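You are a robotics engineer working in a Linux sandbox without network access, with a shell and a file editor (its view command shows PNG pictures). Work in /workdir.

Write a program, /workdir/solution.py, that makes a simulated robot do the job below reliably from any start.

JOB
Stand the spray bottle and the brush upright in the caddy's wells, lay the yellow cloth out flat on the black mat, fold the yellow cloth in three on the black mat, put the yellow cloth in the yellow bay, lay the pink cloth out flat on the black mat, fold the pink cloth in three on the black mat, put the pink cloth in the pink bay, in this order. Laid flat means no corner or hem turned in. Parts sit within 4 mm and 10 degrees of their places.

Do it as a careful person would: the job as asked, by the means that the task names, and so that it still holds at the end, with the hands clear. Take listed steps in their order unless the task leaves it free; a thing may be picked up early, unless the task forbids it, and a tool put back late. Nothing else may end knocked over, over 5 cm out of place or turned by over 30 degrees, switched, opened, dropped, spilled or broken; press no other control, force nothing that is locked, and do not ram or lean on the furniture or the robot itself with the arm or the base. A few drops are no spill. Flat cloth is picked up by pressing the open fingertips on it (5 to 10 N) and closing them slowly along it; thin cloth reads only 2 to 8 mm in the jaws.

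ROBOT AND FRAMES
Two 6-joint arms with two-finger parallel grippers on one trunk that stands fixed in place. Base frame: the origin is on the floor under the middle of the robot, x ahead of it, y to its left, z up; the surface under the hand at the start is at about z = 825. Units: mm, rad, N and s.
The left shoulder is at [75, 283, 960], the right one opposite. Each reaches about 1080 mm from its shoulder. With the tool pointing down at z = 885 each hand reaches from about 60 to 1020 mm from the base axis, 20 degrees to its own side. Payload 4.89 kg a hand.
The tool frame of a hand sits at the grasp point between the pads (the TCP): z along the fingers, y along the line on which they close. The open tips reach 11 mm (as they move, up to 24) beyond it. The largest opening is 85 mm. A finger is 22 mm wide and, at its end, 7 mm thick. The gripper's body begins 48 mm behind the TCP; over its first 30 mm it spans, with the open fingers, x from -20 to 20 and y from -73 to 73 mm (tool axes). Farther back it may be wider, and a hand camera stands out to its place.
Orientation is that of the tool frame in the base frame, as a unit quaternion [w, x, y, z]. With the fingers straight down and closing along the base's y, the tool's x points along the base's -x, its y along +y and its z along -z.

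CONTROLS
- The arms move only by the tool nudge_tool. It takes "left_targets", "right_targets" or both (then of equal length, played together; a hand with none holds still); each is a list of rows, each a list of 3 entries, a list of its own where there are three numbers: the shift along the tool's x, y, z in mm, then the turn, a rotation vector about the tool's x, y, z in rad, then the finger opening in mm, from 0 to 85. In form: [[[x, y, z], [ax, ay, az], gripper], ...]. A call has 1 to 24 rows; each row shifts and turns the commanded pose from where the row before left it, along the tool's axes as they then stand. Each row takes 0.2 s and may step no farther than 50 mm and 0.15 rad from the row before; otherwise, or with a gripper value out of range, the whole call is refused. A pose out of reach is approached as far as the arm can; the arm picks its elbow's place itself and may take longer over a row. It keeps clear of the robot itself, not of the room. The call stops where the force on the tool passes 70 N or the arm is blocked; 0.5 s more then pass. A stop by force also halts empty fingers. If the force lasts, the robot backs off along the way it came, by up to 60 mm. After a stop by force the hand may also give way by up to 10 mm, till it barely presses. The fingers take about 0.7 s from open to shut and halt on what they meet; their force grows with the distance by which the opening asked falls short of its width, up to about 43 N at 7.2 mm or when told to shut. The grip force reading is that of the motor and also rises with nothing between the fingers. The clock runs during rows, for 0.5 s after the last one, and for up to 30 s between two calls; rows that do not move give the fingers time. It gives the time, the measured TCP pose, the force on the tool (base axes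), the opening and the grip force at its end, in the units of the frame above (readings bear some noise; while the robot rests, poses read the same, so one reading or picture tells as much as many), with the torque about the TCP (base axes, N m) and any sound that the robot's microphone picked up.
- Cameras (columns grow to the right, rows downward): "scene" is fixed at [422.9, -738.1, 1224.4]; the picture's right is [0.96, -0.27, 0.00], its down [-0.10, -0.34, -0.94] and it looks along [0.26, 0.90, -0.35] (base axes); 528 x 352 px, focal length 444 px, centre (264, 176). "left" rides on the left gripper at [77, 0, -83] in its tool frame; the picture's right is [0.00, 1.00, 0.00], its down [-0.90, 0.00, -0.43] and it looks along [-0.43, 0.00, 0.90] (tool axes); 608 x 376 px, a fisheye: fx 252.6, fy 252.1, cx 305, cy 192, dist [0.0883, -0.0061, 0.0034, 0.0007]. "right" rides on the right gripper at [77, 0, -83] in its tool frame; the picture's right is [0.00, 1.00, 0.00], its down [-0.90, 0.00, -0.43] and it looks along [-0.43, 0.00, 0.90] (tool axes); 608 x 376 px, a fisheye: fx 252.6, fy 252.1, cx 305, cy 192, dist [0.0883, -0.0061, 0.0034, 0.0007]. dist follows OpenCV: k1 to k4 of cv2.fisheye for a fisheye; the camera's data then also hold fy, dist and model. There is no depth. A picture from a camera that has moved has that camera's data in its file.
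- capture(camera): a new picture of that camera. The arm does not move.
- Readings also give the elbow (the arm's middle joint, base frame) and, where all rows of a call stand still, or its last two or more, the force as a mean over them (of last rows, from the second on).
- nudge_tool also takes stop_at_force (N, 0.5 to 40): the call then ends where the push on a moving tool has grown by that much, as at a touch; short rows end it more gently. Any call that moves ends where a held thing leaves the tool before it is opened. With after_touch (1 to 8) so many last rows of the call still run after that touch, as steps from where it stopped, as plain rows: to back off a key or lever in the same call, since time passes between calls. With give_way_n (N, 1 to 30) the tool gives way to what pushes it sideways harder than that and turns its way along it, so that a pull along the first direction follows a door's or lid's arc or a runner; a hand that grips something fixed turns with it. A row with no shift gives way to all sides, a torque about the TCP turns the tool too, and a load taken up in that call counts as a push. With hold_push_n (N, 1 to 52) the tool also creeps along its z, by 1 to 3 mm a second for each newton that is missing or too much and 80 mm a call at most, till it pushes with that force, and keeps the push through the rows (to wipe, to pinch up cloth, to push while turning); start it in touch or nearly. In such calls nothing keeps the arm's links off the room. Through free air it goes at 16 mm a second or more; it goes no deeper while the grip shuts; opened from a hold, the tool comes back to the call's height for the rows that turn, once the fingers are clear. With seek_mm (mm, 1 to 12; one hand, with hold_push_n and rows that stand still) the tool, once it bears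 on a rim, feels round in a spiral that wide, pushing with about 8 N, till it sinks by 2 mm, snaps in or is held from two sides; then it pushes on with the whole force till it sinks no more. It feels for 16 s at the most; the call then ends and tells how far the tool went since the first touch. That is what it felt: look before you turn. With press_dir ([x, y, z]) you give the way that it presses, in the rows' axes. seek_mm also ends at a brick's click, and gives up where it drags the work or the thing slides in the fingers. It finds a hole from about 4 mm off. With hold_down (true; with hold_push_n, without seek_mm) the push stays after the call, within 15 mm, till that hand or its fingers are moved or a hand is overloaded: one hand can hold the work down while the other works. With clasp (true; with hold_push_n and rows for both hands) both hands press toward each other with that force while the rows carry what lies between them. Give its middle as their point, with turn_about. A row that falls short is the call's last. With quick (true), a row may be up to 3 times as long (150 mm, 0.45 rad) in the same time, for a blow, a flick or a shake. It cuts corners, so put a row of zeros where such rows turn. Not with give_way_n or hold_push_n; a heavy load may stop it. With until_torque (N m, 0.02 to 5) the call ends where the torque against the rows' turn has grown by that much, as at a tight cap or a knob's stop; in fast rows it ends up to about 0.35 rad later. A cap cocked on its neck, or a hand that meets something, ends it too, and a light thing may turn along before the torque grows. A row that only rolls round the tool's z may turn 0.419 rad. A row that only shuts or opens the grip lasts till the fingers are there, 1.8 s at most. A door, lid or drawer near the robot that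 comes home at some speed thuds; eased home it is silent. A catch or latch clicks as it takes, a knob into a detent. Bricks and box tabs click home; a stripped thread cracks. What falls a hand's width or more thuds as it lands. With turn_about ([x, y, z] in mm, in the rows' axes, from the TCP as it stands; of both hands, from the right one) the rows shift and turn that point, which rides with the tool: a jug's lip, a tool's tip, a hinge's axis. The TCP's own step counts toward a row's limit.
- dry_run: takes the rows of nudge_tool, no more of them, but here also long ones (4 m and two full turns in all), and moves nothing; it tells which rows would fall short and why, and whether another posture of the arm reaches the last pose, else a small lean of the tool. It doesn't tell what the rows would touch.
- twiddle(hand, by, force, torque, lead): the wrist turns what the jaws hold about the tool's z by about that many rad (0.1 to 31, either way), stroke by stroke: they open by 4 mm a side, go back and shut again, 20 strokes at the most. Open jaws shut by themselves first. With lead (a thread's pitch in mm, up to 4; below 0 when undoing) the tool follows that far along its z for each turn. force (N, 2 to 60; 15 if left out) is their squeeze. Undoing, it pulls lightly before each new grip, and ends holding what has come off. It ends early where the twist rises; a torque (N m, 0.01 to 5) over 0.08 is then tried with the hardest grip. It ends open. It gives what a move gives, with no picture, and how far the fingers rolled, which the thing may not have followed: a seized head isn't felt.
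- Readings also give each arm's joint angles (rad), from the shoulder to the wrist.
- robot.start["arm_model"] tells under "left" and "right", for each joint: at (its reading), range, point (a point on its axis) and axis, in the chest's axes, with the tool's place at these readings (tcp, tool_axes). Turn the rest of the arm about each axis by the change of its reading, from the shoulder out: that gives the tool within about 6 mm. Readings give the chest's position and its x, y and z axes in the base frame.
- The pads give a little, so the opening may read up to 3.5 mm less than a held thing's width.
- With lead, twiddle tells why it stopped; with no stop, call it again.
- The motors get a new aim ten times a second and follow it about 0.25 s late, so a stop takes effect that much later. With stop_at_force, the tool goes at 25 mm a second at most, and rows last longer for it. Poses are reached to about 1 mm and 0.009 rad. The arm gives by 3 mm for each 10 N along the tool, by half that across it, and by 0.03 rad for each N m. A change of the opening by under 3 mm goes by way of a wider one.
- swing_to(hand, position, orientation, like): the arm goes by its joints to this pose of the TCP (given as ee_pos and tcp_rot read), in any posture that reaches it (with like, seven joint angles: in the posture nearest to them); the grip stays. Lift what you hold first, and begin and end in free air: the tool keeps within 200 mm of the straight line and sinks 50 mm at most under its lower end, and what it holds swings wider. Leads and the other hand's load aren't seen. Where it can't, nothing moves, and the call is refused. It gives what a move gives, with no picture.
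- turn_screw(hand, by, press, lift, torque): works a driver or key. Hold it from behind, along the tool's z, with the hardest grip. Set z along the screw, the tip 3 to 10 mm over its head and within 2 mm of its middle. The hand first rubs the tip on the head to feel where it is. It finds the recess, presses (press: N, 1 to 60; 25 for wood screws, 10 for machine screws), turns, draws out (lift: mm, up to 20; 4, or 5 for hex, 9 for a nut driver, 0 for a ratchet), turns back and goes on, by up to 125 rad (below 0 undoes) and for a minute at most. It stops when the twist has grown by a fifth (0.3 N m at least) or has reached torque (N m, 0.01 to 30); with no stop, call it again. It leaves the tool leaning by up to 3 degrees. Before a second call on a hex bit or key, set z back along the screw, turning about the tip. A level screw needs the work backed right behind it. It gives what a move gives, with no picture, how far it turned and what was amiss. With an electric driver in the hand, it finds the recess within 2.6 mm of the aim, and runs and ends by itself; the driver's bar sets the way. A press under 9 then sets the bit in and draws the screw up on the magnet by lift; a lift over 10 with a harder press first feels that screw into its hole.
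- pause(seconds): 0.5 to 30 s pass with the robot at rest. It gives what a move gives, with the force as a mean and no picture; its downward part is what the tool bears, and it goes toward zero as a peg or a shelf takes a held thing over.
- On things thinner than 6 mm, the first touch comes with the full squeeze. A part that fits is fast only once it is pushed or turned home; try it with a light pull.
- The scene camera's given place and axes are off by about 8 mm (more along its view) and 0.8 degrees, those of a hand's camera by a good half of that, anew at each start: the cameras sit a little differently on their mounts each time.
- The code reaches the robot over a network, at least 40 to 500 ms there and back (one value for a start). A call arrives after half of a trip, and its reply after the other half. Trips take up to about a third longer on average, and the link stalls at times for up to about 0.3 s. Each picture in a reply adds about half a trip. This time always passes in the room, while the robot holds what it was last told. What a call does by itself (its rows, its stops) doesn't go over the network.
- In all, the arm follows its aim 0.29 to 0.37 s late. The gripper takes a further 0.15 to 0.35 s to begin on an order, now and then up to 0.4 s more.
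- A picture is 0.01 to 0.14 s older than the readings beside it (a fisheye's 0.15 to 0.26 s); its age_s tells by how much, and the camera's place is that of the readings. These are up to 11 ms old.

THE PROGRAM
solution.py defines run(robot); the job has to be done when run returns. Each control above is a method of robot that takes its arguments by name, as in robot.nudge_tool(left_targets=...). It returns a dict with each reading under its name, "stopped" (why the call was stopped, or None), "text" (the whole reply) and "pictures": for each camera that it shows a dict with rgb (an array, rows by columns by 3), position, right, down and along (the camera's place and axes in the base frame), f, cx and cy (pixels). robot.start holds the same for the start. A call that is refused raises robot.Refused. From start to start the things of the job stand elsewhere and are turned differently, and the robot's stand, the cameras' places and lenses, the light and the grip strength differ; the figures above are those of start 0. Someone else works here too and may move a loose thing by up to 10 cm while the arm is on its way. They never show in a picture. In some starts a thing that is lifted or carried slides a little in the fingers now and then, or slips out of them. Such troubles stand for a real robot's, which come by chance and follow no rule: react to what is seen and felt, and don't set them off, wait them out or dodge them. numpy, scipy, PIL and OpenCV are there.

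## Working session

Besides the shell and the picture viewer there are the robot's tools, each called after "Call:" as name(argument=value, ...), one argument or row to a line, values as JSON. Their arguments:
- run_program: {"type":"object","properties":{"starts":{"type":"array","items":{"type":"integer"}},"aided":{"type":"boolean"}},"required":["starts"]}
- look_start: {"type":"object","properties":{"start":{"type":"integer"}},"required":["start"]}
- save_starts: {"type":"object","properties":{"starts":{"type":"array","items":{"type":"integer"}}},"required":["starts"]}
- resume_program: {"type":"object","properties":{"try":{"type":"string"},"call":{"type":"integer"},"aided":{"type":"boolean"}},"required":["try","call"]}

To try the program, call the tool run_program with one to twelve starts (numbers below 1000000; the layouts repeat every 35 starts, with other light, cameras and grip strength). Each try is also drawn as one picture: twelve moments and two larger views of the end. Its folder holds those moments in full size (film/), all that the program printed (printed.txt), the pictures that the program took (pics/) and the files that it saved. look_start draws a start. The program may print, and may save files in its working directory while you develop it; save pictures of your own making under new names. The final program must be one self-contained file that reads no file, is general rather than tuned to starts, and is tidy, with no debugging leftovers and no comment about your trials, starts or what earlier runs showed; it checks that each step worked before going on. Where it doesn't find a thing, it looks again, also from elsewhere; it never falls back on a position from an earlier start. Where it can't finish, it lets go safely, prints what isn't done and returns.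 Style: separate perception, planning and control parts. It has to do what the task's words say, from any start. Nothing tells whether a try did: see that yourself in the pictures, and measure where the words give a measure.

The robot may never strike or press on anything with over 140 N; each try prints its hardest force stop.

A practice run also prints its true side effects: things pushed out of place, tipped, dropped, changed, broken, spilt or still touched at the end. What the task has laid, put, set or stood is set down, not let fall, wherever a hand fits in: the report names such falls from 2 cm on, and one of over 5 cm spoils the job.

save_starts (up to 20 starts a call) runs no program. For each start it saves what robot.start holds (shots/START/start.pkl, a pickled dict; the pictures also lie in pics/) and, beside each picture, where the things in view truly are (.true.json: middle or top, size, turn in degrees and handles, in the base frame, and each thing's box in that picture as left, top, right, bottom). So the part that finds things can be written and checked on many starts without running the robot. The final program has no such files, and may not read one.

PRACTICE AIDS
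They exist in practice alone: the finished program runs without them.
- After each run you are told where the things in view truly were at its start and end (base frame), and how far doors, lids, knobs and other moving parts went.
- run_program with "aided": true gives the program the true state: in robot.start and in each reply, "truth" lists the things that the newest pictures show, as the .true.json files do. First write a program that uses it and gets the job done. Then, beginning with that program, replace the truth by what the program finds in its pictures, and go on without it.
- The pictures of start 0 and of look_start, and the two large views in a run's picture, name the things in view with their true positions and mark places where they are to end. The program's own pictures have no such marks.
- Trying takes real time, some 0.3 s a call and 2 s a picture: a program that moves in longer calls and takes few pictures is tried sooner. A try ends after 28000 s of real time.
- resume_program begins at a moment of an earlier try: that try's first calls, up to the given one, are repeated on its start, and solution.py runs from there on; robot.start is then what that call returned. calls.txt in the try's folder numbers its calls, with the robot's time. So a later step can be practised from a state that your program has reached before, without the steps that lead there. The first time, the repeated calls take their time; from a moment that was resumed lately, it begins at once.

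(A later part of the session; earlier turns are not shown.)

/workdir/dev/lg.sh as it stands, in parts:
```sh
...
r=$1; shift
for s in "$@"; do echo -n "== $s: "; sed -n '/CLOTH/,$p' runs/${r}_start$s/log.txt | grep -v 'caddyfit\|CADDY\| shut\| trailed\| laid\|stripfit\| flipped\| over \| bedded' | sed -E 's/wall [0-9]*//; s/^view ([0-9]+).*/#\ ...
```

View /tmp/b.png

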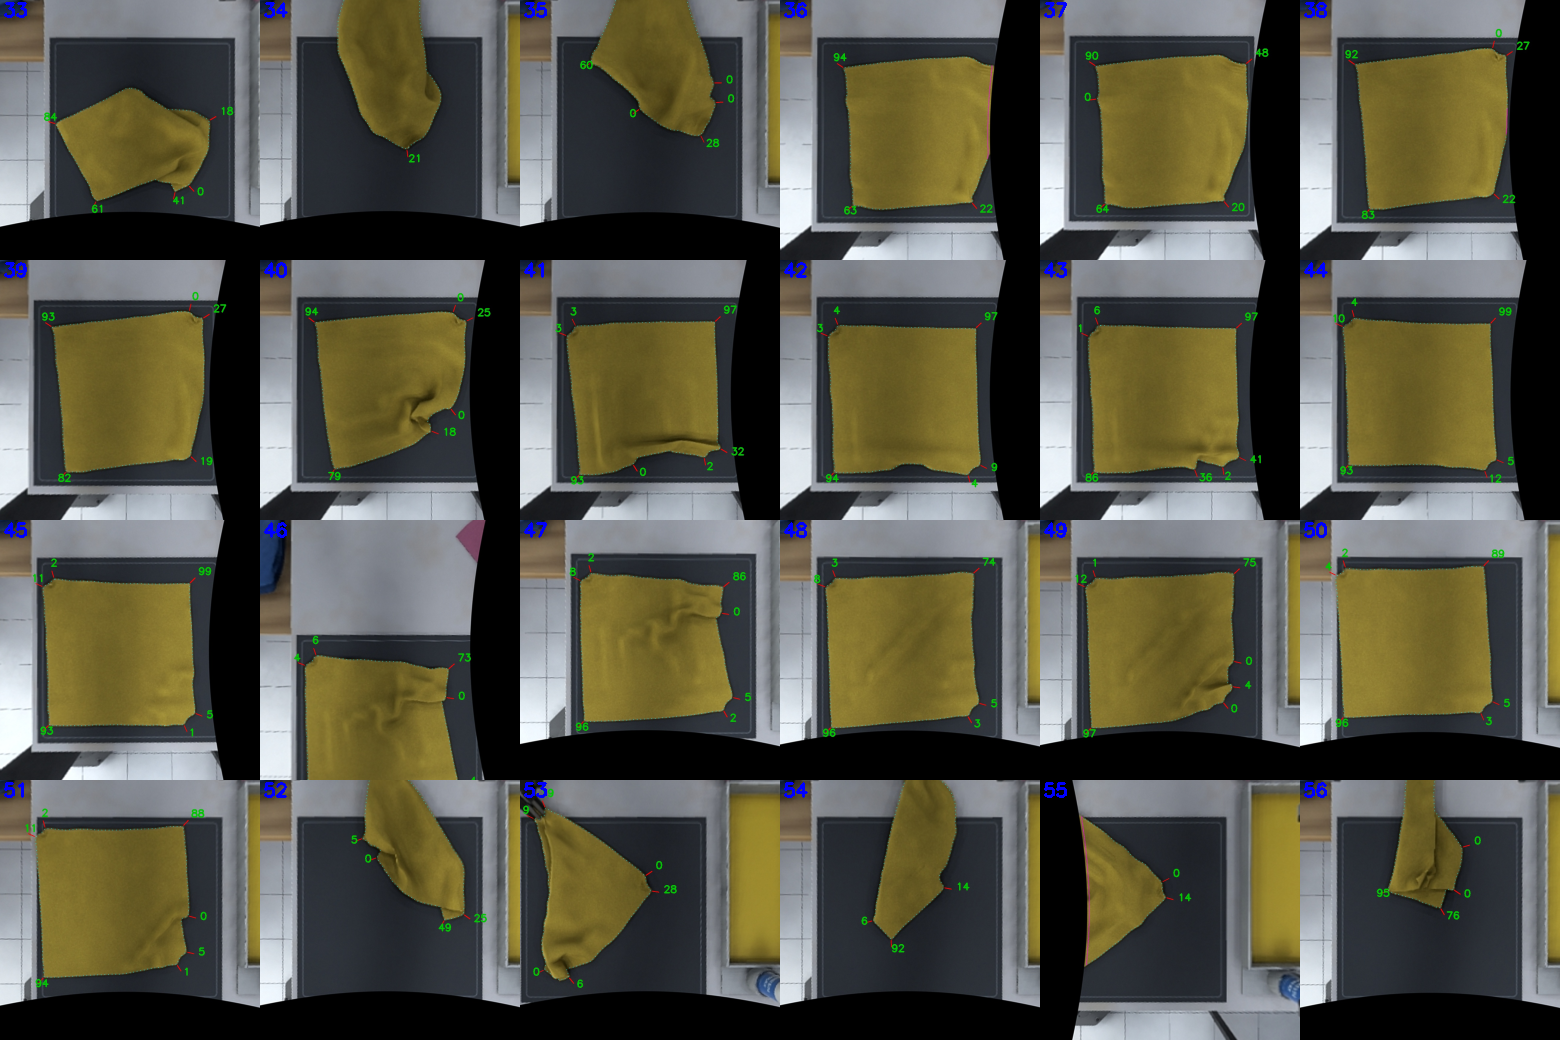

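```bash
cd /workdir; for s in 1166 1160; do echo "== $s"; sed '/CLOTH/,$d' runs/020_start$s/log.txt | grep -v 'caddyfit\|wellfit\|^CAL\|inwell' | sed -E 's/wall [0-9]*//; s/array|np.float64//g; s/[(),]//g; s/ +/ /g; s/\[ /[/g' | cut -c1-150 | head -${N:-110}; done | cut -c1-150 | head -150
```

```text
== 1166
VAR 73
PLAN {'brush': 0.5539616752163181} ['yellow' 'bay']
cal t 21.5 
CADDY [810.1 -188.8 829. ] -44.95
 spot spray bottle None TRUE [637.0 267.0 882.0] top None
 spot brush None TRUE [776.0 317.0 867.0] top None
 spot spray bottle [637.5 266. 825. ] [0. 0. 1.] 0.65 TRUE [637.0 267.0 882.0] top None
 spot brush [775.7 316.8 825. ] [0. 0. 1.] 0.59 TRUE [776.0 317.0 867.0] top None
PICK spray bottle [637.5 266. 825. ] [-20. 70. 70.]
 near [636. 266.5 825. ] [0. 0. 1.] 0.65 TRUE [637.0 267.0 882.0] top None
 near [636.3 266.6 825. ] [0. 0. 1.] 0.82 TRUE [637.0 267.0 882.0] top None
 arrived True [-0.4 0.6 -0.7] [0. 0. 0.]
 shut t 77.7 l w33.7 
 carried t 85.7 l w33.4 
 lowered [-0.6 -0.4 34.6] [0.4 -0.1 0.6] True
 pushed {} [-0.4 -0.3 34.4] [-0.5 0.4 4.5]
 !! SHORT stopped in row 4 left hand: it sank and bears again or is held from two sides; the commanded pose is now the measured one 'left' [664. -252.
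stopped in row 4 left hand: it sank and bears again or is held from two sides; the commanded pose is now the measured one
 pushed {'seek_mm': 4.0} [6.6 4.4 1.5] [1.3 1.4 -0.2]
CADDY [810.3 -189.2 829. ] -45.02
CADDY [810.5 -188.8 829. ] -45.05
 spot brush [711.9 -200. 847.1] [-0.48 -0.74 0.48] 0.65 TRUE [776.0 317.0 867.0] top None
 spot brush [698.5 -193.1 851.5] [-0.37 -0.93 0. ] 0.64 TRUE [776.0 317.0 867.0] top None
FETCH brush Grasphand='right' along=21.25 depth=3.0 yaw=1.1870470754072557 tilt=-0.4363323129985824 opening=37.0 5.0
 near [715.7 -190.5 851.5] [-0.31 -0.95 0. ] 0.31 TRUE [776.0 317.0 867.0] top None
CADDY [810.3 -188.7 829. ] -44.99
 spot brush [712. -200.9 874.7] [-0.74 -0.48 -0.48] 0.57 TRUE [776.0 317.0 867.0] top None
 spot brush [699.9 -193.2 848.5] [-0.4 -0.91 0.09] 0.65 TRUE [776.0 317.0 867.0] top None
FETCH brush Grasphand='right' along=21.25 depth=3.0 yaw=1.1550989831805913 tilt=-0.4363323129985824 opening=37.0 4.4
 near [709.3 -192.1 860.9] [-0.27 -0.96 0.07] 0.38 TRUE [776.0 317.0 867.0] top None
CADDY [810.3 -188.8 829. ] -44.99
 spot brush [711.7 -200.1 846.1] [-0.46 -0.71 0.53] 0.65 TRUE [776.0 317.0 867.0] top None
 spot brush [699.9 -193.4 848.5] [-0.4 -0.92 0. ] 0.63 TRUE [776.0 317.0 867.0] top None
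FETCH brush Grasphand='right' along=21.25 depth=3.0 yaw=1.1640564022590234 tilt=-0.4363323129985824 opening=37.0 2.5
 near [718. -192. 848.5] [-0.37 -0.93 0. ] 0.26 TRUE [776.0 317.0 867.0] top None
CADDY [810.5 -188.8 829. ] -44.96
 spot brush [712.2 -197.9 852.6] [-0.5 -0.86 0.14] 0.62 TRUE [776.0 317.0 867.0] top None
 spot brush [694.6 -191.7 860.3] [-0.31 -0.94 -0.14] 0.66 TRUE [776.0 317.0 867.0] top None
FETCH brush Grasphand='right' along=21.25 depth=5.5 yaw=1.2548974598183154 tilt=-0.4363323129985824 opening=37.0 7.6
 near [706.6 -193.8 866.2] [-0.26 -0.96 0.06] 0.36 TRUE [776.0 317.0 867.0] top None
CADDY [810.5 -188.6 829. ] -45.01
 spot brush [710.8 -198.7 870.9] [-0.76 -0.58 -0.29] 0.57 TRUE [776.0 317.0 867.0] top None
 spot brush [702.3 -198.5 842.5] [-0.42 -0.91 0. ] 0.62 TRUE [776.0 317.0 867.0] top None
FETCH brush Grasphand='right' along=21.25 depth=5.5 yaw=1.1358630262110236 tilt=-0.4363323129985824 opening=24.0 -1.9
ROLL
CADDY [810.6 -188.6 829. ] -45.01
 spot spray bottle [722.9 -155.6 839.6] [-0.42 -0.87 0.27] 0.82 TRUE [699.0 -203.0 858.0] top None
 spot brush None TRUE [776.0 317.0 867.0] top None
 spot spray bottle [729.3 -157.9 846. ] [-0.29 -0.96 0. ] 0.48 TRUE [699.0 -203.0 858.0] top None
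 spot brush [775.2 316.4 825. ] [0. 0. 1.] 0.69 TRUE [776.0 317.0 867.0] top None
 spot spray bottle [777.3 316.5 825. ] [0. 0. 1.] 0.21 TRUE [699.0 -203.0 858.0] top None
 spot brush [776.9 317.2 825. ] [0. 0. 1.] 0.81 TRUE [776.0 317.0 867.0] top None
PICK brush [776.9 317.2 825. ] [-42. 110. 110.]
 near [776.4 316.2 825. ] [0. 0. 1.] 0.6 TRUE [776.0 317.0 867.0] top None
 near [774.7 317.7 825. ] [0. 0. 1.] 0.87 TRUE [776.0 317.0 867.0] top None
 arrived True [0.5 -0.6 0.5] [-1. 1. 0.]
 shut t 370.2 l w15.8 
DROPPING at [216. 44. 82.]
 carried t 381.4 l w0.3 
CADDY [810.7 -188.8 829. ] -45.01
 spot spray bottle [723.3 -155. 840.5] [-0.42 -0.87 0.25] 0.81 TRUE [699.0 -203.0 858.0] top None
 spot brush [759.6 -96.7 832.4] [-0.02 -0.14 0.99] 0.61 TRUE [758.0 -104.0 871.0] top None
 spot spray bottle [726.7 -161.2 839.4] [-0.47 -0.85 0.24] 0.8 TRUE [699.0 -203.0 858.0] top None
 spot brush [757.2 -106.2 829. ] [0. 0. 1.] 0.51 TRUE [758.0 -104.0 871.0] top None
PICK brush [757.2 -106.2 829. ] [-42. 130. 110.]
 near [758.2 -105.2 829. ] [0. 0. 1.] 0.02 TRUE [758.0 -104.0 871.0] top None
CADDY [810.1 -188.8 829. ] -44.99
 spot spray bottle [723.8 -155. 840.4] [-0.43 -0.87 0.24] 0.8 TRUE [699.0 -203.0 858.0] top None
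 spot brush [757.3 -106.8 829. ] [0. 0. 1.] 0.15 TRUE [758.0 -104.0 871.0] top None
 spot spray bottle [720.9 -171.2 834.4] [-0.44 -0.86 0.24] 0.69 TRUE [699.0 -203.0 858.0] top None
 spot brush [758.1 -121.3 830.4] [0. 0.25 0.97] 0.61 TRUE [758.0 -104.0 871.0] top None
 spot spray bottle [726.3 -158.6 842.5] [-0.47 -0.85 0.24] 0.8 TRUE [699.0 -203.0 858.0] top None
 spot brush [761.1 -109. 833.4] [-0.09 0.09 0.99] 0.6 TRUE [758.0 -104.0 871.0] top None
FETCH brush Grasphand='right' along=38.25 depth=0.0 yaw=-0.7853981633974483 tilt=0.0 opening=37.0 24.6
 near [763.9 -111.3 836. ] [-0.16 0.15 0.98] 0.71 TRUE [758.0 -104.0 871.0] top None
 near [763.9 -110.8 835.9] [-0.16 0.13 0.98] 0.86 TRUE [758.0 -104.0 871.0] top None
 arrived True [0.6 -0.6 1.3] [0. 0. 0.]
 shut t 524.9 r w17.8 
 aside t 529.1 r w17.8 
 lowered [1. 0.5 43. ] [-0.4 -0.2 0.7] True
CADDY [810.8 -188.8 829. ] -44.99
 spot spray bottle [725.2 -151.6 846. ] [-0.44 -0.9 0. ] 0.77 TRUE [699.0 -203.0 858.0] top None
 spot brush [667.8 -251.1 829. ] [0. 0. 1.] 0.49 TRUE [637.0 -16.0 836.0] top None
 spot spray bottle [726.1 -153.5 848.4] [-0.43 -0.89 0.15] 0.78 TRUE [699.0 -203.0 858.0] top None
 spot brush [619.4 2.4 853.8] [-0.01 -0.98 0.2 ] 0.79 TRUE [637.0 -16.0 836.0] top None
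FETCH brush Grasphand='right' along=38.25 depth=5.5 yaw=1.559503684380301 tilt=0.0 opening=37.0 75.1
 near [624.1 -2.3 837.7] [0.17 -0.87 0.47] 0.6 TRUE [637.0 -16.0 836.0] top None
 near [625. -3.5 835.6] [0.15 -0.85 0.5 ] 0.75 TRUE [637.0 -16.0 836.0] top None
 arrived True [1. -0.4 1.5] [0.1 -0.6 -0.7]
 shut t 603.4 r w0.0 
CADDY [810.5 -188.7 829. ] -44.93
 spot spray bottle [723.7 -155. 841.4] [-0.43 -0.87 0.24] 0.81 TRUE [699.0 -203.0 858.0] top None
 spot brush None TRUE [637.0 -16.0 836.0] top None
 spot spray bottle None TRUE [699.0 -203.0 858.0] top None
 spot brush None TRUE [637.0 -16.0 836.0] top None
 spot spray bottle None TRUE [699.0 -203.0 858.0] top None
 spot brush None TRUE [637.0 -16.0 836.0] top None
 spot spray bottle [723.8 -150.4 854.2] [-0.39 -0.92 0.1 ] 0.78 TRUE [699.0 -203.0 858.0] top None
 spot brush [605.2 8. 834.5] [0.81 -0.59 0. ] 0.66 TRUE [637.0 -16.0 836.0] top None
 spot spray bottle [740.2 -173.2 832.7] [-0.5 -0.84 0.23] 0.41 TRUE [699.0 -203.0 858.0] top None
 spot brush [604.2 7.5 834.5] [0.8 -0.61 0. ] 0.7 TRUE [637.0 -16.0 836.0] top None
FETCH brush Grasphand='right' along=38.25 depth=5.5 yaw=-0.6511075689549859 tilt=0.0 opening=37.0 48.0
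 near [604.2 7.5 834.5] [0.8 -0.61 0. ] 0.72 TRUE [637.0 -16.0 836.0] top None
 near [604.1 7.8 834.5] [0.8 -0.6 0. ] 0.86 TRUE [637.0 -16.0 836.0] top None
 arrived True [0.4 -1.5 0.3] [0.3 -0. 0. ]
 shut t 689.6 r w15.6 
 aside t 694.0 r w15.6 
 lowered [0.5 0.3 2.2] [0.1 -0.4 0.4] True
FAILED the brush could not be stood in its well
CADDY [810.1 -188.9 829. ] -45.05
== 1160
VAR 82
PLAN {'spray bottle': 0.9680637769559173} ['yellow' 'lose right']
cal t 20.9 
CADDY [772.7 -152.9 829. ] -45.0
 spot spray bottle None TRUE [716.0 141.0 882.0] top None
 spot brush None TRUE [675.0 360.0 867.0] top None
 spot spray bottle [715.3 140.3 825. ] [0. 0. 1.] 0.36 TRUE [716.0 141.0 882.0] top None
 spot brush [673.4 359.4 825. ] [0. 0. 1.] 0.71 TRUE [675.0 360.0 867.0] top None
 spot spray bottle [675.9 372.6 823.1] [0.09 0.17 0.98] 0.1 TRUE [716.0 141.0 882.0] top None
 spot brush [674.6 360.2 825. ] [0. 0. 1.] 0.67 TRUE [675.0 360.0 867.0] top None
 spot spray bottle [662. 313.8 881.5] [0.33 0.64 -0.69] 0.61 TRUE [716.0 141.0 882.0] top None
 spot brush [672.4 357.5 825. ] [0. 0. 1.] 0.71 TRUE [675.0 360.0 867.0] top None
 spot spray bottle [714. 139.5 825. ] [0. 0. 1.] 0.37 TRUE [716.0 141.0 882.0] top None
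 spot brush [674.7 359.7 825. ] [0. 0. 1.] 0.85 TRUE [675.0 360.0 867.0] top None
CADDY [773.3 -152.7 829. ] -45.12
 spot spray bottle None TRUE [716.0 141.0 882.0] top None
 spot brush None TRUE [675.0 360.0 867.0] top None
 spot spray bottle [715.4 140.6 825. ] [0. 0. 1.] 0.35 TRUE [716.0 141.0 882.0] top None
 spot brush [674.8 358.9 825. ] [0. 0. 1.] 0.7 TRUE [675.0 360.0 867.0] top None
 spot spray bottle [674.2 370.3 822.3] [0.1 0.19 0.98] 0.1 TRUE [716.0 141.0 882.0] top None
 spot brush [674.7 359.8 825. ] [0. 0. 1.] 0.68 TRUE [675.0 360.0 867.0] top None
 spot spray bottle [665. 315.6 878.9] [0.31 0.65 -0.7 ] 0.6 TRUE [716.0 141.0 882.0] top None
 spot brush [672. 357. 825.] [0. 0. 1.] 0.72 TRUE [675.0 360.0 867.0] top None
 spot spray bottle [714.1 139. 825. ] [0. 0. 1.] 0.37 TRUE [716.0 141.0 882.0] top None
 spot brush [674.6 359.6 825. ] [0. 0. 1.] 0.85 TRUE [675.0 360.0 867.0] top None
CADDY [772.9 -152.6 829. ] -45.07
 spot spray bottle None TRUE [716.0 141.0 882.0] top None
 spot brush None TRUE [675.0 360.0 867.0] top None
 spot spray bottle [714.8 140.6 825. ] [0. 0. 1.] 0.36 TRUE [716.0 141.0 882.0] top None
 spot brush [674.3 358.7 825. ] [0. 0. 1.] 0.71 TRUE [675.0 360.0 867.0] top None
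 spot spray bottle [673.4 367.9 818.5] [0.1 0.2 0.97] 0.11 TRUE [716.0 141.0 882.0] top None
 spot brush [674.9 359.4 825. ] [0. 0. 1.] 0.67 TRUE [675.0 360.0 867.0] top None
 spot spray bottle [664.4 314.7 879.9] [0.32 0.64 -0.7 ] 0.61 TRUE [716.0 141.0 882.0] top None
 spot brush [672.9 357.1 825. ] [0. 0. 1.] 0.72 TRUE [675.0 360.0 867.0] top None
 spot spray bottle [715. 138.5 825. ] [0. 0. 1.] 0.37 TRUE [716.0 141.0 882.0] top None
 spot brush [675.2 359.9 825. ] [0. 0. 1.] 0.85 TRUE [675.0 360.0 867.0] top None
CADDY [773.1 -152.7 829. ] -45.13
 spot spray bottle None TRUE [716.0 141.0 882.0] top None
```

```bash
cd /workdir; cat src/31_holds.py
```

```text
# ----------------------------------------------------------------------------
# Planning: how the bottle and the brush are held and carried
# ----------------------------------------------------------------------------

# The left hand's hold on a standing thing: the fingertips' height on it, the fingers' angle to it (below 0
# with the camera on the upper side), and the opening that the hand comes with.
Hold = namedtuple("Hold", "height tilt opening")
HOLDS = {BOTTLE.name: [Hold(48.0, deg(tilt), 70.0) for tilt in (0, -20, -30)],
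         BRUSH.name: [Hold(36.0, deg(tilt), 50.0) for tilt in (-30, -36, -42)]}
# Any hand's grasp on a thing in any place: how far along it and how far below its axis the fingertips go,
# and the hand's yaw, its tilt along that yaw and its opening.
Grasp = namedtuple("Grasp", "hand along depth yaw tilt opening")
RIGHTING_TILT = deg(45)
CLEAR = 140.0                   # height at which the fingers pass over everything on the table
YAWS = deg(np.arange(-360, 361, 10.0))
LIFTS = (16.0, 32.0, 48.0, 70.0, 100.0, 135.0)
SPARE_PLACES = ((20.0, 20.0), (-50.0, 90.0), (60.0, -50.0))


def holding_pose(hold, foot, yaw):
    """The hand's pose with that hold on a thing that stands on foot."""
    lean = hold.tilt * direction(yaw)
    return Pose(foot + np.r_[8 * lean, hold.height], yaw, hold.opening, lean)


def grasping_pose(grasp, sighting):
    """The hand's pose with that grasp on a thing, closing square to the way it leans."""
    yaw = grasp.yaw if stands(sighting) else wrap(heading(sighting.axis), grasp.yaw, np.pi)
    p = sighting.foot + grasp.along * sighting.axis - grasp.depth * UP
    p[2] = max(p[2], TABLE_Z + CADDY_FLOOR) + 11 * np.sin(abs(grasp.tilt))
    return Pose(p, yaw, grasp.opening, grasp.tilt * direction(yaw))


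def raised(pose, by):
    return pose._replace(p=pose.p + by * UP)


def within_arm(hand, pose, rise):
    """Whether the arm takes up a pose, and the same one so much higher."""
    return all(in_roll_range(hand, p.p, p.yaw) and reaches(hand, p.p, p.lean) for p in (pose, raised(pose, rise)))


class HoldPlanner:
    """Chooses holds and headings that the arms reach, with the most room round the hand."""

    def __init__(self, mat, obstacles):
        self.mat, self.obstacles, self.heaps = mat, obstacles, np.zeros((0, 4))

    def _best_yaw(self, thing, hold, foot, liking):
        poses = [holding_pose(hold, foot, yaw) for yaw in YAWS]
        options = [(self.obstacles.room(LEFT, pose, thing.name), pose) for pose in poses if within_arm(LEFT, pose, 60.0)]
        return max([(min(room, 18.0) + liking(pose), pose.yaw) for room, pose in options if room > 2], default=(0, None))[1]

    def to_well(self, thing, foot, well):
        """The hold in which to take a standing thing to its well, and the yaws at both ends; None if there is none."""
        for hold in HOLDS[thing.name]:
            end = self._best_yaw(thing, hold, well, lambda pose: -2 * abs(pose.yaw - arm_heading(LEFT, well)))
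            start = None if end is None else self._best_yaw(
                thing, hold, foot,
                lambda pose: 0.5 * min(room_among(self.heaps, *hand_balls(LEFT, pose)), 10.0) - 1.5 * abs(pose.yaw - end))
            if start is not None:
                return hold, start, end
        return None

    def carrying(self, thing, hold, start, end):
        """The way of an upright thing from one foot and yaw to another: low over what is beneath, and slow at its end."""
        length = norm(end[0] - start[0])
        count = int(length / 12 + abs(end[1] - start[1]) / ROW_TURN) + 2
        places = [(start[0][:2] * (1 - t) + end[0][:2] * t, start[1] * (1 - t) + end[1] * t) for t in np.linspace(0, 1, count)]

        def clear(place, yaw, lift):
            foot = np.r_[place, TABLE_Z + lift]
            load = thing_balls(thing, foot, UP)
            return min(self.obstacles.room(LEFT, holding_pose(hold, foot, yaw), thing.name) + 6,
                       self.obstacles.room_for(*load, thing.name), room_among(self.heaps, *load)) > 14
        lifts = [next((lift for lift in LIFTS if clear(*place, lift)), LIFTS[-1]) for place in places]
        lifts = maximum_filter1d(lifts, 9)
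        kept = [k for k in range(count) if k % 2 == 0 or (count - 1 - k) * length / count < 130]
        return [holding_pose(hold, np.r_[places[k][0], TABLE_Z + lifts[k]], places[k][1])._replace(grip=0.0) for k in kept]

    def righting(self, thing, sighting):
        """The left hand's grasp on a lying thing from which a quarter turn stands it up; None if there is none."""
        yaw = wrap(heading(sighting.axis), arm_heading(LEFT, sighting.foot))
        grasp = Grasp(LEFT, 0.45 * thing.length, thing.width / 2 - 2, yaw, -RIGHTING_TILT, thing.width + 26)
        pose = grasping_pose(grasp, sighting)
        fits = abs(sighting.axis[2]) < 0.15 and within_arm(LEFT, pose, 130.0) and self.obstacles.room(LEFT, pose, thing.name) > 0
        return grasp if fits else None

    def fetching(self, thing, sighting):
        """The grasp from above with most room for the fingers, and that room."""
        hand = RIGHT if self.mat.local(sighting.foot)[1] < 150 else LEFT
        yaws = YAWS[::3] if stands(sighting) else heading(sighting.axis) + np.pi * np.arange(-2, 3)
        depths = (0.0,) if sighting.axis[2] > 0.7 else (thing.width / 2 - 2, 3.0) + (-6.0,) * (thing is BOTTLE)
        options = []
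        for share, depth, yaw, tilt, play in product((0.45, 0.6, 0.25), depths, yaws, deg([0, -25, 25]), (22, 9)):
            grasp = Grasp(hand, share * thing.length, depth, yaw, tilt, thing.width + play)
            pose = grasping_pose(grasp, sighting)
            if within_arm(hand, pose, 90.0):
                room = self.obstacles.room(hand, pose, thing.name)
                merit = (min(room, 4.0) + 0.1 * depth + 0.08 * play - 4 * abs(share - 0.45) - 3 * abs(tilt)
                         - 0.2 * abs(yaw - arm_heading(hand, pose.p)))
                options.append((merit, grasp, room))
        if not options:
            raise Failed(f"the {thing.name} is out of reach")
        return max(options, key=lambda option: option[0])[1:]

    def rolling(self, thing, sighting, grasp):
        """The level way in which a lying thing has most room to be rolled."""
        aside = np.r_[perp(unit(sighting.axis[:2])), 0.0]
        return max((aside, -aside), key=lambda way: self.obstacles.room(
            grasp.hand, grasping_pose(grasp, sighting._replace(foot=sighting.foot + 25 * way)), thing.name))

    def setting_aside(self, hand, thing, pose, axis, upright):
        """The pose on a free part of the mat for a hand that took a thing with this axis in that pose.

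        It leaves the thing upright, or else lying across the left arm's way, from where that can right it.
        """
        spare = max((self.mat.world(place) for place in SPARE_PLACES),
                    key=lambda p: min(self.obstacles.room_for(p[None], np.zeros(1), thing.name), 110.0))
        ahead = direction(pose.yaw)
        pitch = np.arctan2(axis[:2] @ ahead, axis[2])
        tilt = pose.lean @ ahead + pitch - (0.0 if upright else np.copysign(np.pi / 2, pitch))
        yaws = YAWS if upright else arm_heading(LEFT, spare) + np.pi * np.arange(-2.5, 3)
        poses = [Pose(spare + 11 * np.sin(abs(tilt)) * UP, yaw, 0.0, tilt * direction(yaw)) for yaw in yaws]
        return max(poses, key=lambda p: (within_arm(hand, p, CLEAR), self.obstacles.room(hand, raised(p, 35.0), thing.name) > 5,
                                         -abs(p.yaw - pose.yaw)))
```

```bash
cd /workdir; f(){ sed '/CLOTH/,$d' runs/020_start$1/log.txt | grep -v 'caddyfit\|^CAL\|^CADDY' | sed -E 's/wall [0-9]*//; s/array|np.float64//g; s/[(),]//g; s/ +/ /g; s/\[ /[/g; s/ top None//; s/spray bottle/B/; s/\.0([] ])/\1/g' | cut -c1-110; }; f 1166 | grep 'inwell\|wellfit' | head -12; echo; f 1160 | grep -v 'spot brush\|inwell\|wellfit'| sed -n '14,70p'; echo; f 1157 | grep -v 'inwell\|wellfit' | head -60; ls runs/020_start1160 | head -20; grep -n "" runs/020_start1166/follow.txt | sed -n '18,36p' | cut -c1-160
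```

```text
 inwell B [0. 0.] 0.0
 inwell brush [0. 0.] 0.0
 wellfit B [-59.94 -145.53 17.62] 36
 inwell B [5. -2.5] 0.42
 inwell brush [0. 0.] 0.0
 inwell B [5. -3.5] 0.42
 inwell brush [0. 0.] 0.0
 wellfit brush [60.55 -145.79 8.03] 36
 inwell B [5. -3.5] 0.42
 inwell brush [0. 0.] 0.0
 wellfit brush [60.52 -145.63 8.05] 36
 inwell B [5.5 -3. ] 0.42

 spot B None TRUE [716 141 882]
 spot B [714.8 140.6 825. ] [0. 0. 1.] 0.36 TRUE [716 141 882]
 spot B [673.4 367.9 818.5] [0.1 0.2 0.97] 0.11 TRUE [716 141 882]
 spot B [664.4 314.7 879.9] [0.32 0.64 -0.7 ] 0.61 TRUE [716 141 882]
 spot B [715. 138.5 825. ] [0. 0. 1.] 0.37 TRUE [716 141 882]
 spot B None TRUE [716 141 882]
 spot B [714.1 140.7 825. ] [0. 0. 1.] 0.37 TRUE [716 141 882]
 spot B [687.1 391.8 825. ] [0. 0. 1.] 0.06 TRUE [716 141 882]
 spot B [662.7 314.2 881.2] [0.32 0.63 -0.71] 0.61 TRUE [716 141 882]
 spot B [714.8 139.1 825. ] [0. 0. 1.] 0.36 TRUE [716 141 882]
 spot B None TRUE [716 141 882]
 spot B [674.4 372.7 823.2] [0.1 0.17 0.98] 0.1 TRUE [716 141 882]
 spot B [664.1 314.8 882.5] [0.3 0.64 -0.71] 0.6 TRUE [716 141 882]
 spot B [715.2 139.2 825. ] [0. 0. 1.] 0.37 TRUE [716 141 882]
 spot B None TRUE [716 141 882]
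 spot B [664.5 314.6 882.9] [0.3 0.65 -0.7 ] 0.6 TRUE [716 141 882]
 spot B [713.6 139.7 825. ] [0. 0. 1.] 0.37 TRUE [716 141 882]
 spot B None TRUE [716 141 882]
 spot B [714.9 139.9 825. ] [0. 0. 1.] 0.77 TRUE [716 141 882]
 spot B [715.7 140.2 825. ] [0. 0. 1.] 0.48 TRUE [716 141 882]
PICK B [715.7 140.2 825. ] [0. -30. -40.]
 near [715.7 141.2 825. ] [0. 0. 1.] 0.79 TRUE [716 141 882]
 near [716.3 142.2 825. ] [0. 0. 1.] 0.81 TRUE [716 141 882]
 arrived True [-1.2 1.3 -0.6] [0.2 0.5 0. ]
 shut t 558 l w33.9 
DROPPING at [241. -117. 94.]
 carried t 567.2 l w19 
 aside t 571.5 l w19 
 lowered [0.2 -0.3 91.7] [-0.4 1.1 0.2] True
 spot B None TRUE [570 40 884]
 spot B [568.6 39.4 827. ] [0. 0. 1.] 0.8 TRUE [570 40 884]
 spot B [568.4 39.9 827. ] [0. 0. 1.] 0.65 TRUE [570 40 884]
PICK B [568.4 39.9 827. ] [0. -40. -40.]
 near [570.4 39.4 827. ] [0. 0. 1.] 0.86 TRUE [570 40 884]
 near [569.9 40.9 827. ] [0. 0. 1.] 0.89 TRUE [570 40 884]
 arrived True [0.9 -0.8 -1.4] [-0.5 0.9 0. ]
 shut t 633.9 l w33.3 
 carried t 638.6 l w33.3 
 lowered [0.5 -0.1 -1.2] [1.2 0. 0.8] True
PICK brush [674.6 359.4 825. ] [-30. 100. 100.]
 near [675.1 359.4 825. ] [0. 0. 1.] 0.64 TRUE [675 360 867]
 near [673.9 360.1 825. ] [0. 0. 1.] 0.9 TRUE [675 360 867]
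 arrived True [0.3 -1.3 1.2] [-0.6 0.1 0. ]
 shut t 692.8 l w16 
 carried t 702.8 l w16 
 lowered [0.3 -0.2 26.8] [0.7 0.3 1.1] True
 pushed {} [0.2 -0.1 11.8] [0.5 3.9 0.4]
 sunk [0.2 0.4 1.4] [0.4 1.2 4.8]

VAR 301
PLAN {'brush': 0.4786073424142281} ['yellow' 'fold-1']
cal t 19.4 
 spot B None TRUE [639 230 882]
 spot brush None TRUE [819 333 867]
 spot B [638.7 229.5 825. ] [0. 0. 1.] 0.59 TRUE [639 230 882]
 spot brush [818.6 331.9 825. ] [0. 0. 1.] 0.8 TRUE [819 333 867]
PICK B [638.7 229.5 825. ] [0. -10. -40.]
 near [638.2 230.5 825. ] [0. 0. 1.] 0.74 TRUE [639 230 882]
 near [637.8 231.5 825. ] [0. 0. 1.] 0.76 TRUE [639 230 882]
 arrived True [-1. -0.9 1.1] [-0.5 0.5 0. ]
 shut t 72.5 l w33.2 
 carried t 80 l w33.2 
 lowered [-0.1 1.2 25.5] [-0.6 0.7 -1. ] True
 pushed {} [0.3 1.1 1.8] [-2. 3. 6.5]
 spot brush None TRUE [819 333 867]
 spot brush [818.7 331.9 825. ] [0. 0. 1.] 0.79 TRUE [819 333 867]
PICK brush [818.7 331.9 825. ] [-30. 100. 100.]
 near [819.2 332.4 825. ] [0. 0. 1.] 0.76 TRUE [819 333 867]
 near [818.2 331.4 825. ] [0. 0. 1.] 0.87 TRUE [819 333 867]
 arrived True [0.4 -1.5 1. ] [-0.6 -0.2 0. ]
 shut t 128.2 l w15.9 
DROPPING at [215. 91. 82.]
 carried t 138.4 l w0 
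 spot brush [789. -124.6 818.9] [-0.85 -0.48 0.23] 0.75 TRUE [752 -144 838]
 spot brush [789.5 -124.9 836.5] [-0.87 -0.49 0. ] 0.66 TRUE [752 -144 838]
FETCH brush Grasphand='right' along=21.25 depth=5.5 yaw=0.5123061331837029 tilt=0 opening=37 -3.3
ROLL
 spot brush [784.4 -114.1 823.7] [-0.87 -0.46 0.18] 0.79 TRUE [746 -134 838]
 spot brush [786.6 -115.2 836.5] [-0.89 -0.45 0. ] 0.69 TRUE [746 -134 838]
FETCH brush Grasphand='right' along=51 depth=5.5 yaw=0.4661745949657301 tilt=0 opening=24 4.1
 near [785.4 -111.9 836.5] [-0.88 -0.48 0. ] 0.7 TRUE [746 -134 838]
 near [784. -113.5 836.5] [-0.89 -0.46 0. ] 0.74 TRUE [746 -134 838]
 arrived True [1.1 -1.9 -0.6] [-2.3 -0.8 0. ]
 shut t 229.2 r w15.7 
 aside t 234.1 r w15.7 
 lowered [0.6 0.7 2. ] [-0.2 0.1 1.3] True
 spot brush None TRUE [573 48 836]
 spot brush [569.6 35.3 833.5] [0.4 0.92 0. ] 0.64 TRUE [573 48 836]
 spot brush [592.1 86.4 834.5] [-0.42 -0.91 0. ] 0.71 TRUE [573 48 836]
RIGHTING brush Grasphand='left' along=38.25 depth=5.5 yaw=-2.0005538897638595 tilt=-0.7853981633974483 opening
 near [594. 85.6 834.5] [-0.52 -0.85 0. ] 0.64 TRUE [573 48 836]
 near [593.5 85.8 834.5] [-0.51 -0.86 0. ] 0.69 TRUE [573 48 836]
 arrived True [0.8 0.4 -0. ] [-0. -0.1 0. ]
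 shut t 296.5 l w15.4 
 aside t 301.1 l w15.4 
 lowered [0.1 -0.4 30.1] [0.4 -0.3 0.3] True
 spot brush None TRUE [569 39 870]
 spot brush [566.7 32.5 826.9] [0.02 0.21 0.98] 0.66 TRUE [569 39 870]
 spot brush [574.2 32.7 819.6] [-0.41 0.48 0.77] 0.68 TRUE [569 39 870]
FETCH brush Grasphand='right' along=38.25 depth=0 yaw=-0.8611393740475943 tilt=0 opening=37 68.2
 near [571.4 38.8 824.7] [-0.58 0.22 0.78] 0.65 TRUE [569 39 870]
 near [572.6 38.5 825.6] [-0.63 0.27 0.73] 0.59 TRUE [569 39 870]
 arrived True [-0.9 1.4 0.7] [-0.8 1.7 -1.2]
 shut t 358.4 r w0 
 spot brush None TRUE [569 39 870]
 spot brush [568.7 38.8 827. ] [0. 0. 1.] 0.68 TRUE [569 39 870]
 spot brush [575.2 33.2 820.4] [-0.46 0.42 0.78] 0.68 TRUE [569 39 870]
FETCH brush Grasphand='right' along=38.25 depth=0 yaw=-0.7451558326404779 tilt=0 opening=37 69.2
 near [573. 63.2 810.7] [-0.32 0.26 0.91] 0.83 TRUE [569 39 870]
bay01.jpg
bay01.pkl
bay02.jpg
bay02.pkl
calls.txt
film.png
follow.txt
log.txt
printed.txt
solution.py
top_01.jpg
top_02.jpg
top_03.jpg
top_04.jpg
top_05.jpg
top_06.jpg
top_07.jpg
top_08.jpg
top_09.jpg
top_10.jpg
18:72.9 left err [-0.4  0.6 -0.7] askew 0.003 laststep 6 F [-0.7 -0.5  0.3] {'stop_at_force': 6.0} False
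19:77.7 left err [-0.3  0.6 -0.4] askew 0.003 laststep 0 F [ 0.2 -0.5 -0.1] {} False
20:83.7 left err [-1.1  1.2 -0.5] askew 0.003 laststep 12 F [-0.4 -0.3 -1.2] {} False
21:85.7 left err [-0.8 -0.2 -0.1] askew 0.003 laststep 12 F [-0.6  0.5 -0.2] {} False
22:87.2 left err [-1.  -0.6  0.3] askew 0.003 laststep 0 F [-0.1  0.4 -0.6] {} False
23:89.0 left err [-0.6 -0.4 39.6] askew 0.005 laststep 2 F [ 0.4 -0.1  0.6] {'stop_at_force': 3.0} True
24:92.7 left err [ 0.2  0.1 -0.2] askew 0.004 laststep 0 F [-0.5  0.4  4.5] {'hold_push_n': 5.0, 'press_dir': [-0.34202014332566866, -1.7429161972056975e-17, 0.
25:101.4 left err [  7.1   4.7 -31.6] askew 0.058 laststep 0 F [ 1.3  1.4 -0.2] {'seek_mm': 4.0, 'hold_push_n': 5.0, 'press_dir': [-0.34202014332566866, -1.7429
26:104.5 left err [-0.1 -0.1 -0.2] askew 0.000 laststep 0 F [0.2 0.6 0.1] {} False
27:106.5 left err [ 0.  -0.   0.8] askew 0.003 laststep 18 F [ 0.  -0.4  0.2] {} False
28:110.8 right err [-1.1 -1.2 -1.7] askew 0.005 laststep 0 F [ 0.7 -0.3  0. ] {} False
29:110.8 left err [ 1.5 -0.3 -1.8] askew 0.004 laststep 0 F [-0.7  0.3 -0.3] {} False
30:113.1 right err [-0.3  1.   1.5] askew 0.005 laststep 30 F [ 0.  -0.4  0.2] {} False
31:116.0 right err [ 0.6 -0.7 -1.7] askew 0.004 laststep 0 F [ 0.2 -0.3 -0.5] {} False
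32:116.0 left err [-0.   0.3  0.2] askew 0.003 laststep 0 F [ 0.7 -0.4 -0.8] {} False
33:118.2 right err [0.2 0.2 1.4] askew 0.006 laststep 30 F [0.4 0.8 0.1] {} False
34:127.9 right err [-0.5  0.6  0.9] askew 0.004 laststep 0 F [-0.5 -0.7  0.9] {} False
35:127.9 left err [-0.1  0.6  0.2] askew 0.003 laststep 0 F [0.5 1.5 0.2] {} False
36:129.9 right err [-0.9  0.2  1.3] askew 0.005 laststep 40 F [0.3 0.  0.1] {} False
```

```bash
cd /workdir; cat src/22_things.py
```

```text
# ----------------------------------------------------------------------------
# Perception: the caddy
# ----------------------------------------------------------------------------

def find_caddy(view):
    """The frame of the caddy's floor, found by its yellow and its pink bay; None if it isn't in view."""
    step, best = 4.0, (0.0, None)
    grid = square_grid((0, 0), 400, step)
    bay = tuple(int(round(s / step)) | 1 for s in BAY_SIZE)
    apart = int(round((BAYS["pink"] - BAYS["yellow"])[0] / step))
    for yaw in deg(np.arange(-90, 0, 3.0)):
        frame = Frame(np.r_[view.place[:2], TABLE_Z + CADDY_FLOOR], yaw)
        rgb, seen = view.from_above(frame, grid)
        yellow, pink = (cv2.blur(np.float32(colour_mask(rgb, colour) & seen), bay) for colour in BAYS)
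        score = np.minimum(yellow[:, :-apart], pink[:, apart:]) + 0.2 * (yellow[:, :-apart] + pink[:, apart:])
        index = np.unravel_index(np.argmax(score), score.shape)
        if score[index] > best[0]:
            best = (score[index], Frame(frame.world(grid[index] - BAYS["yellow"]), yaw))
    return fit_caddy(view, best[1]) if best[0] > 0.8 else None


def fit_caddy(view, caddy):
    """Fits the caddy's frame to the edges of the bays' floors, or of the walls that hide them; None if few agree."""
    rim, outward_normals = rectangle_rim(BAY_SIZE, 5.0, 8.0)
    points, normals = np.concatenate([rim + bay for bay in BAYS.values()]), np.tile(outward_normals, (2, 1))
    greyness = -cv2.GaussianBlur(np.ptp(view.rgb, axis=-1).astype(np.float32), (0, 0), 0.7)

    def frame_of(x):
        return Frame([x[0], x[1], caddy.origin[2]], x[2] / 100)

    def fit(reaches):
        x = np.r_[caddy.origin[:2], caddy.yaw * 100, 0.0]
        for reach in reaches:
            frame = frame_of(x)
            behind_wall = ((frame.local(view.place)[:2] - points) * normals).sum(1) > 0
            h = np.where(behind_wall, WALL_HEIGHT, 0.0)
            pixels, good = find_edges(view, greyness, frame, points, normals, reach, 10.0, h)
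            if min((np.abs(normals[good, k]) > 0).sum() for k in (0, 1)) < 12:
                return 0, None
            at = view.on_plane(pixels[good], frame.origin[2] + h[good, None])

            def misses(x):
                return ((frame_of(x).local(at)[:, :2] - points[good]) * normals[good]).sum(1) - x[3]
            x = least_squares(lambda x: np.r_[misses(x), x[3]], x, loss="cauchy", f_scale=reach / 4).x
        return (np.abs(misses(x)) < 1.2).sum(), frame_of(x)
    agreeing, frame = max(map(fit, ((4.0, 3.0), (14.0, 6.0, 3.0))), key=lambda result: result[0])
    log('   caddyfit', agreeing)
    return frame if agreeing > 90 else None


def find_well(view, caddy, thing):
    """The middle of the floor of a thing's well, found by the bore's bright rim; None if that isn't seen."""
    normals = direction(deg(np.arange(0, 360, 10.0))).T
    circle = np.r_[thing.well, thing.bore / 2]
    for reach in (4.0, 2.0):
        pixels, good = find_edges(view, view.grey(), caddy, circle[:2] + circle[2] * normals, normals, reach, 6.0, WELL_DEPTH)
        if good.sum() < 20:
            return None
        at = caddy.local(view.on_plane(pixels[good], caddy.origin[2] + WELL_DEPTH))[:, :2]
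        circle = least_squares(lambda c: norm(at - c[:2]) - c[2], circle, loss="cauchy", f_scale=0.5).x
    DEBUG_well(thing, circle, good)
    return caddy.world(circle[:2]) if abs(circle[2] - thing.bore / 2) < 1.5 else None


# ----------------------------------------------------------------------------
# Perception: the bottle and the brush
# ----------------------------------------------------------------------------

# Each is a stack of cylinders (from, to, radius, shade) with a well in the caddy's frame.
BLUE, DARK, PALE = (1.0, 0.0), (0.0, 1.0), (0.0, 0.0)
Thing = namedtuple("Thing", "name parts width length well bore")
BOTTLE = Thing("spray bottle", ((0, 20, 17.0, PALE), (20, 70, 17.0, BLUE), (70, 80, 17.0, PALE), (80, 86, 11.0, PALE),
                                (86, 113, 9.3, BLUE)), 34.0, 114.0, np.array([-60.0, -144.0]), 35.5)
BRUSH = Thing("brush", ((0, 51, 7.5, BLUE), (51, 64, 7.5, PALE), (64, 73, 7.8, DARK), (73, 83, 9.0, DARK)),
              15.0, 85.0, np.array([60.0, -144.0]), 16.5)
THINGS = (BOTTLE, BRUSH)

# Where a thing is: the middle of its foot, the way to its head, and how well the pictures agree (0 to 1).
Sighting = namedtuple("Sighting", "foot axis match", defaults=(0.0,))
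MOST_LEAN = deg(7)


def stands(sighting):
    return sighting.axis[2] == 1


def rests(sighting):
    """Whether it stands upright or lies level."""
    return sighting.axis[2] in (0, 1)


class Shades:
    """How blue and how dark each pixel of a view is, to compare with a thing's outline."""

    def __init__(self, view):
        rgb = view.rgb.astype(np.float32)
        least = rgb.min(-1)
        rgb /= np.median(rgb[(least >= np.percentile(least, 75)) & (least <= np.percentile(least, 95))], 0)
        red, green, blue = np.moveaxis(rgb, -1, 0)
        blueness = np.clip(((blue - np.maximum(red, 0.7 * green)) / (blue + red + 0.2) - 0.1) / 0.2, 0, 1)
        darkness = np.clip((0.55 - rgb.max(-1)) / 0.2, 0, 1) * (1 - blueness)
        rows, cols = np.indices(blueness.shape)
        self.view, self.maps, self.seen = view, np.dstack([blueness, darkness]), view.sees(np.dstack([cols, rows]))

    def blue_patches(self):
        """The middle pixels of the patches of blue."""
        _, _, sizes, middles = cv2.connectedComponentsWithStats(np.uint8((self.maps[..., 0] > 0.5) & self.seen))
        return [middle for middle, size in zip(middles[1:], sizes[1:, cv2.CC_STAT_AREA]) if 15 < size < 9000]

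    def _draw(self, thing, sighting, hidden_up_to):
        """A thing's shades and cover in a window of the picture, and that window."""
        foot, axis = sighting.foot, sighting.axis
        across = unit(np.cross(axis, [0.6, 0.0, 0.8]))
        ring = direction(deg(np.arange(0, 360, 15.0))).T @ np.array([across, np.cross(axis, across)])
        eye = (self.view.place - foot) @ axis
        parts = sorted(((max(low, hidden_up_to), high, radius, shade) for low, high, radius, shade in thing.parts
                        if high > hidden_up_to), key=lambda part: -abs((part[0] + part[1]) / 2 - eye))
        hulls = [self.view.project(np.concatenate([foot + end * axis + radius * ring for end in (low, high)]))
                 for low, high, radius, _ in parts]
        size = np.array(self.seen.shape[::-1])
        low, high = (np.clip(np.int32(edge), 0, size) for edge in (np.min(hulls, (0, 1)) - 5, np.max(hulls, (0, 1)) + 6))
        if (high - low).min() < 4:
            return None, None
        fine = np.zeros((*(high - low)[::-1] * 4, 3), np.float32)
        for hull, part in zip(hulls, parts):
            cv2.fillConvexPoly(fine, cv2.convexHull(np.int32(((hull - low) * 4 + 1.5) * 16)), (*part[3], 1.0), shift=4)
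        drawn = cv2.GaussianBlur(cv2.resize(fine, tuple(map(int, high - low)), interpolation=cv2.INTER_AREA), (0, 0), 0.7)
        return drawn, np.s_[low[1]:high[1], low[0]:high[0]]

    def match(self, thing, sighting, hidden_up_to=0.0):
        """How well the picture shows the thing at that place, from 0 to 1."""
        drawn, window = self._draw(thing, sighting, hidden_up_to)
        if drawn is None:
            return 0.0
        wanted, cover, shown = drawn[..., :2], drawn[..., 2], self.maps[window]
        seen = self.seen[window][..., None]
        near = cv2.dilate(cover, disc(3))
        weight = np.dstack([near, 0.8 * cover + 0.2 * near]) * seen
        both, either = ((weight * join(wanted, shown)).sum((0, 1)) for join in (np.minimum, np.maximum))
        amount = (wanted * seen).sum((0, 1))
        worst = (both / (either + 1))[amount > 0.2 * amount.max()].min(initial=1.0)
        in_view = amount.sum() / (wanted.sum() + 1)
        return (both.sum() / (either.sum() + 5) * worst) ** 0.5 * min(1.0, in_view / 0.6)

    def strike_off(self, thing, sighting):
        """Leaves out the pixels of a thing that is known, so that it isn't taken for another."""
        drawn, window = self._draw(thing, sighting, 0.0)
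        if drawn is not None:
            self.seen[window] &= cv2.dilate(drawn[..., 2], disc(2)) < 0.3


def climb(score, start, first_step, last_step):
    """The best point near start, by ever smaller steps along each axis."""
    best, value, step = np.array(start, float), score(np.array(start, float)), first_step
    steps = np.r_[np.eye(len(best)), -np.eye(len(best))]
    while step >= last_step:
        tries = [(score(point), point) for point in best + step * steps]
        better, point = max(tries, key=lambda option: option[0])
        if better > value:
            best, value = point, better
        else:
            step /= 2
    return best, value


def agreement(shades, thing, sighting, hidden_up_to=0.0):
    return np.mean([s.match(thing, sighting, hidden_up_to) for s in shades])


def refine(shades, thing, sighting, first_step=4.0, last_step=0.25, free=False):
    """The sighting that agrees best with these views; one that rests on the table stays so unless it is set free."""
    half = thing.length / 2
    if free or not rests(sighting):
        shifts, turns = np.eye(3), np.linalg.svd(sighting.axis[None])[2][1:]
    else:
        shifts, turns = np.eye(3)[:2], np.zeros((0, 3)) if stands(sighting) else np.cross(UP, sighting.axis)[None]

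    def moved(x):
        axis = unit(half * sighting.axis + x[len(shifts):] @ turns)
        return Sighting(sighting.foot + x[:len(shifts)] @ shifts + half * (sighting.axis - axis), axis)
    x, match = climb(lambda x: agreement(shades, thing, moved(x)), np.zeros(len(shifts) + len(turns)), first_step, last_step)
    return moved(x)._replace(match=match)


def guesses_for(shades, thing, floor_at):
    """Ways in which a thing might stand or lie at each blue patch of a view, the likeliest first."""
    guesses = []
    for pixel in shades.blue_patches():
        for low, high, _, shade in thing.parts:
            for axis in [UP] + [np.r_[direction(a), 0.0] for a in deg(np.arange(0, 360, 20.0))] if shade == BLUE else []:
                rise = (low + high) / 2 if axis[2] else thing.width / 2
                floor = floor_at(shades.view.on_plane(pixel, TABLE_Z + rise))
                if floor is not None:
                    guess = Sighting(shades.view.on_plane(pixel, floor + rise) - (low + high) / 2 * axis, axis)
                    guesses.append(guess._replace(match=shades.match(thing, guess)))
    return sorted(guesses, key=lambda guess: -guess.match)


def distinct(guesses):
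    """The guesses that point another way than all those before them."""
    return [g for k, g in enumerate(guesses) if all(g.axis @ other.axis < 0.9 for other in guesses[:k])]


def find_thing(shades, thing, floor_at):
    """The best sighting of a thing in two views, or None; floor_at(p) is the table's height, None off it."""
    standing, lying, propped = [], [], []
    for one in shades:
        guesses = guesses_for(one, thing, floor_at)
        standing += [g for g in guesses if stands(g)][:3]
        for guess in [g for g in guesses if not stands(g)][:6]:
            toward_eye = one.view.place - guess.foot - guess.axis * thing.length / 2
            lying.append(guess)
            propped += [guess._replace(foot=guess.foot + rise * toward_eye / toward_eye[2]) for rise in (12, 24, 40)]

    def best(guesses):
        return sorted(guesses, key=lambda guess: -agreement(shades, thing, guess))
    found = [refine(shades, thing, guess, last_step=1.0) for guess in best(standing)[:3] + distinct(best(lying))[:3]]
    loose = [refine(shades, thing, guess, last_step=1.0, free=True) for guess in best(found)[:2] + distinct(best(propped))[:2]]
    found += [s for s in loose if s.foot[2] > TABLE_Z - 8 and s.axis[2] < np.cos(MOST_LEAN)]
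    return max(found, key=lambda sighting: sighting.match + 0.04 * (stands(sighting) + rests(sighting)), default=None)


def in_well(shades, thing, caddy):
    """Whether the views show a thing upright in its well."""
    foot = caddy.world(thing.well)
    tilt, match = climb(lambda x: agreement(shades, thing, Sighting(foot, unit(np.r_[x, 100.0])), WELL_DEPTH + 8),
                        (0.0, 0.0), 4.0, 0.5)
    log('   inwell', thing.name, tilt, round(match, 2))
    return match > 0.35 and np.arctan(norm(tilt) / 100) < MOST_LEAN
```

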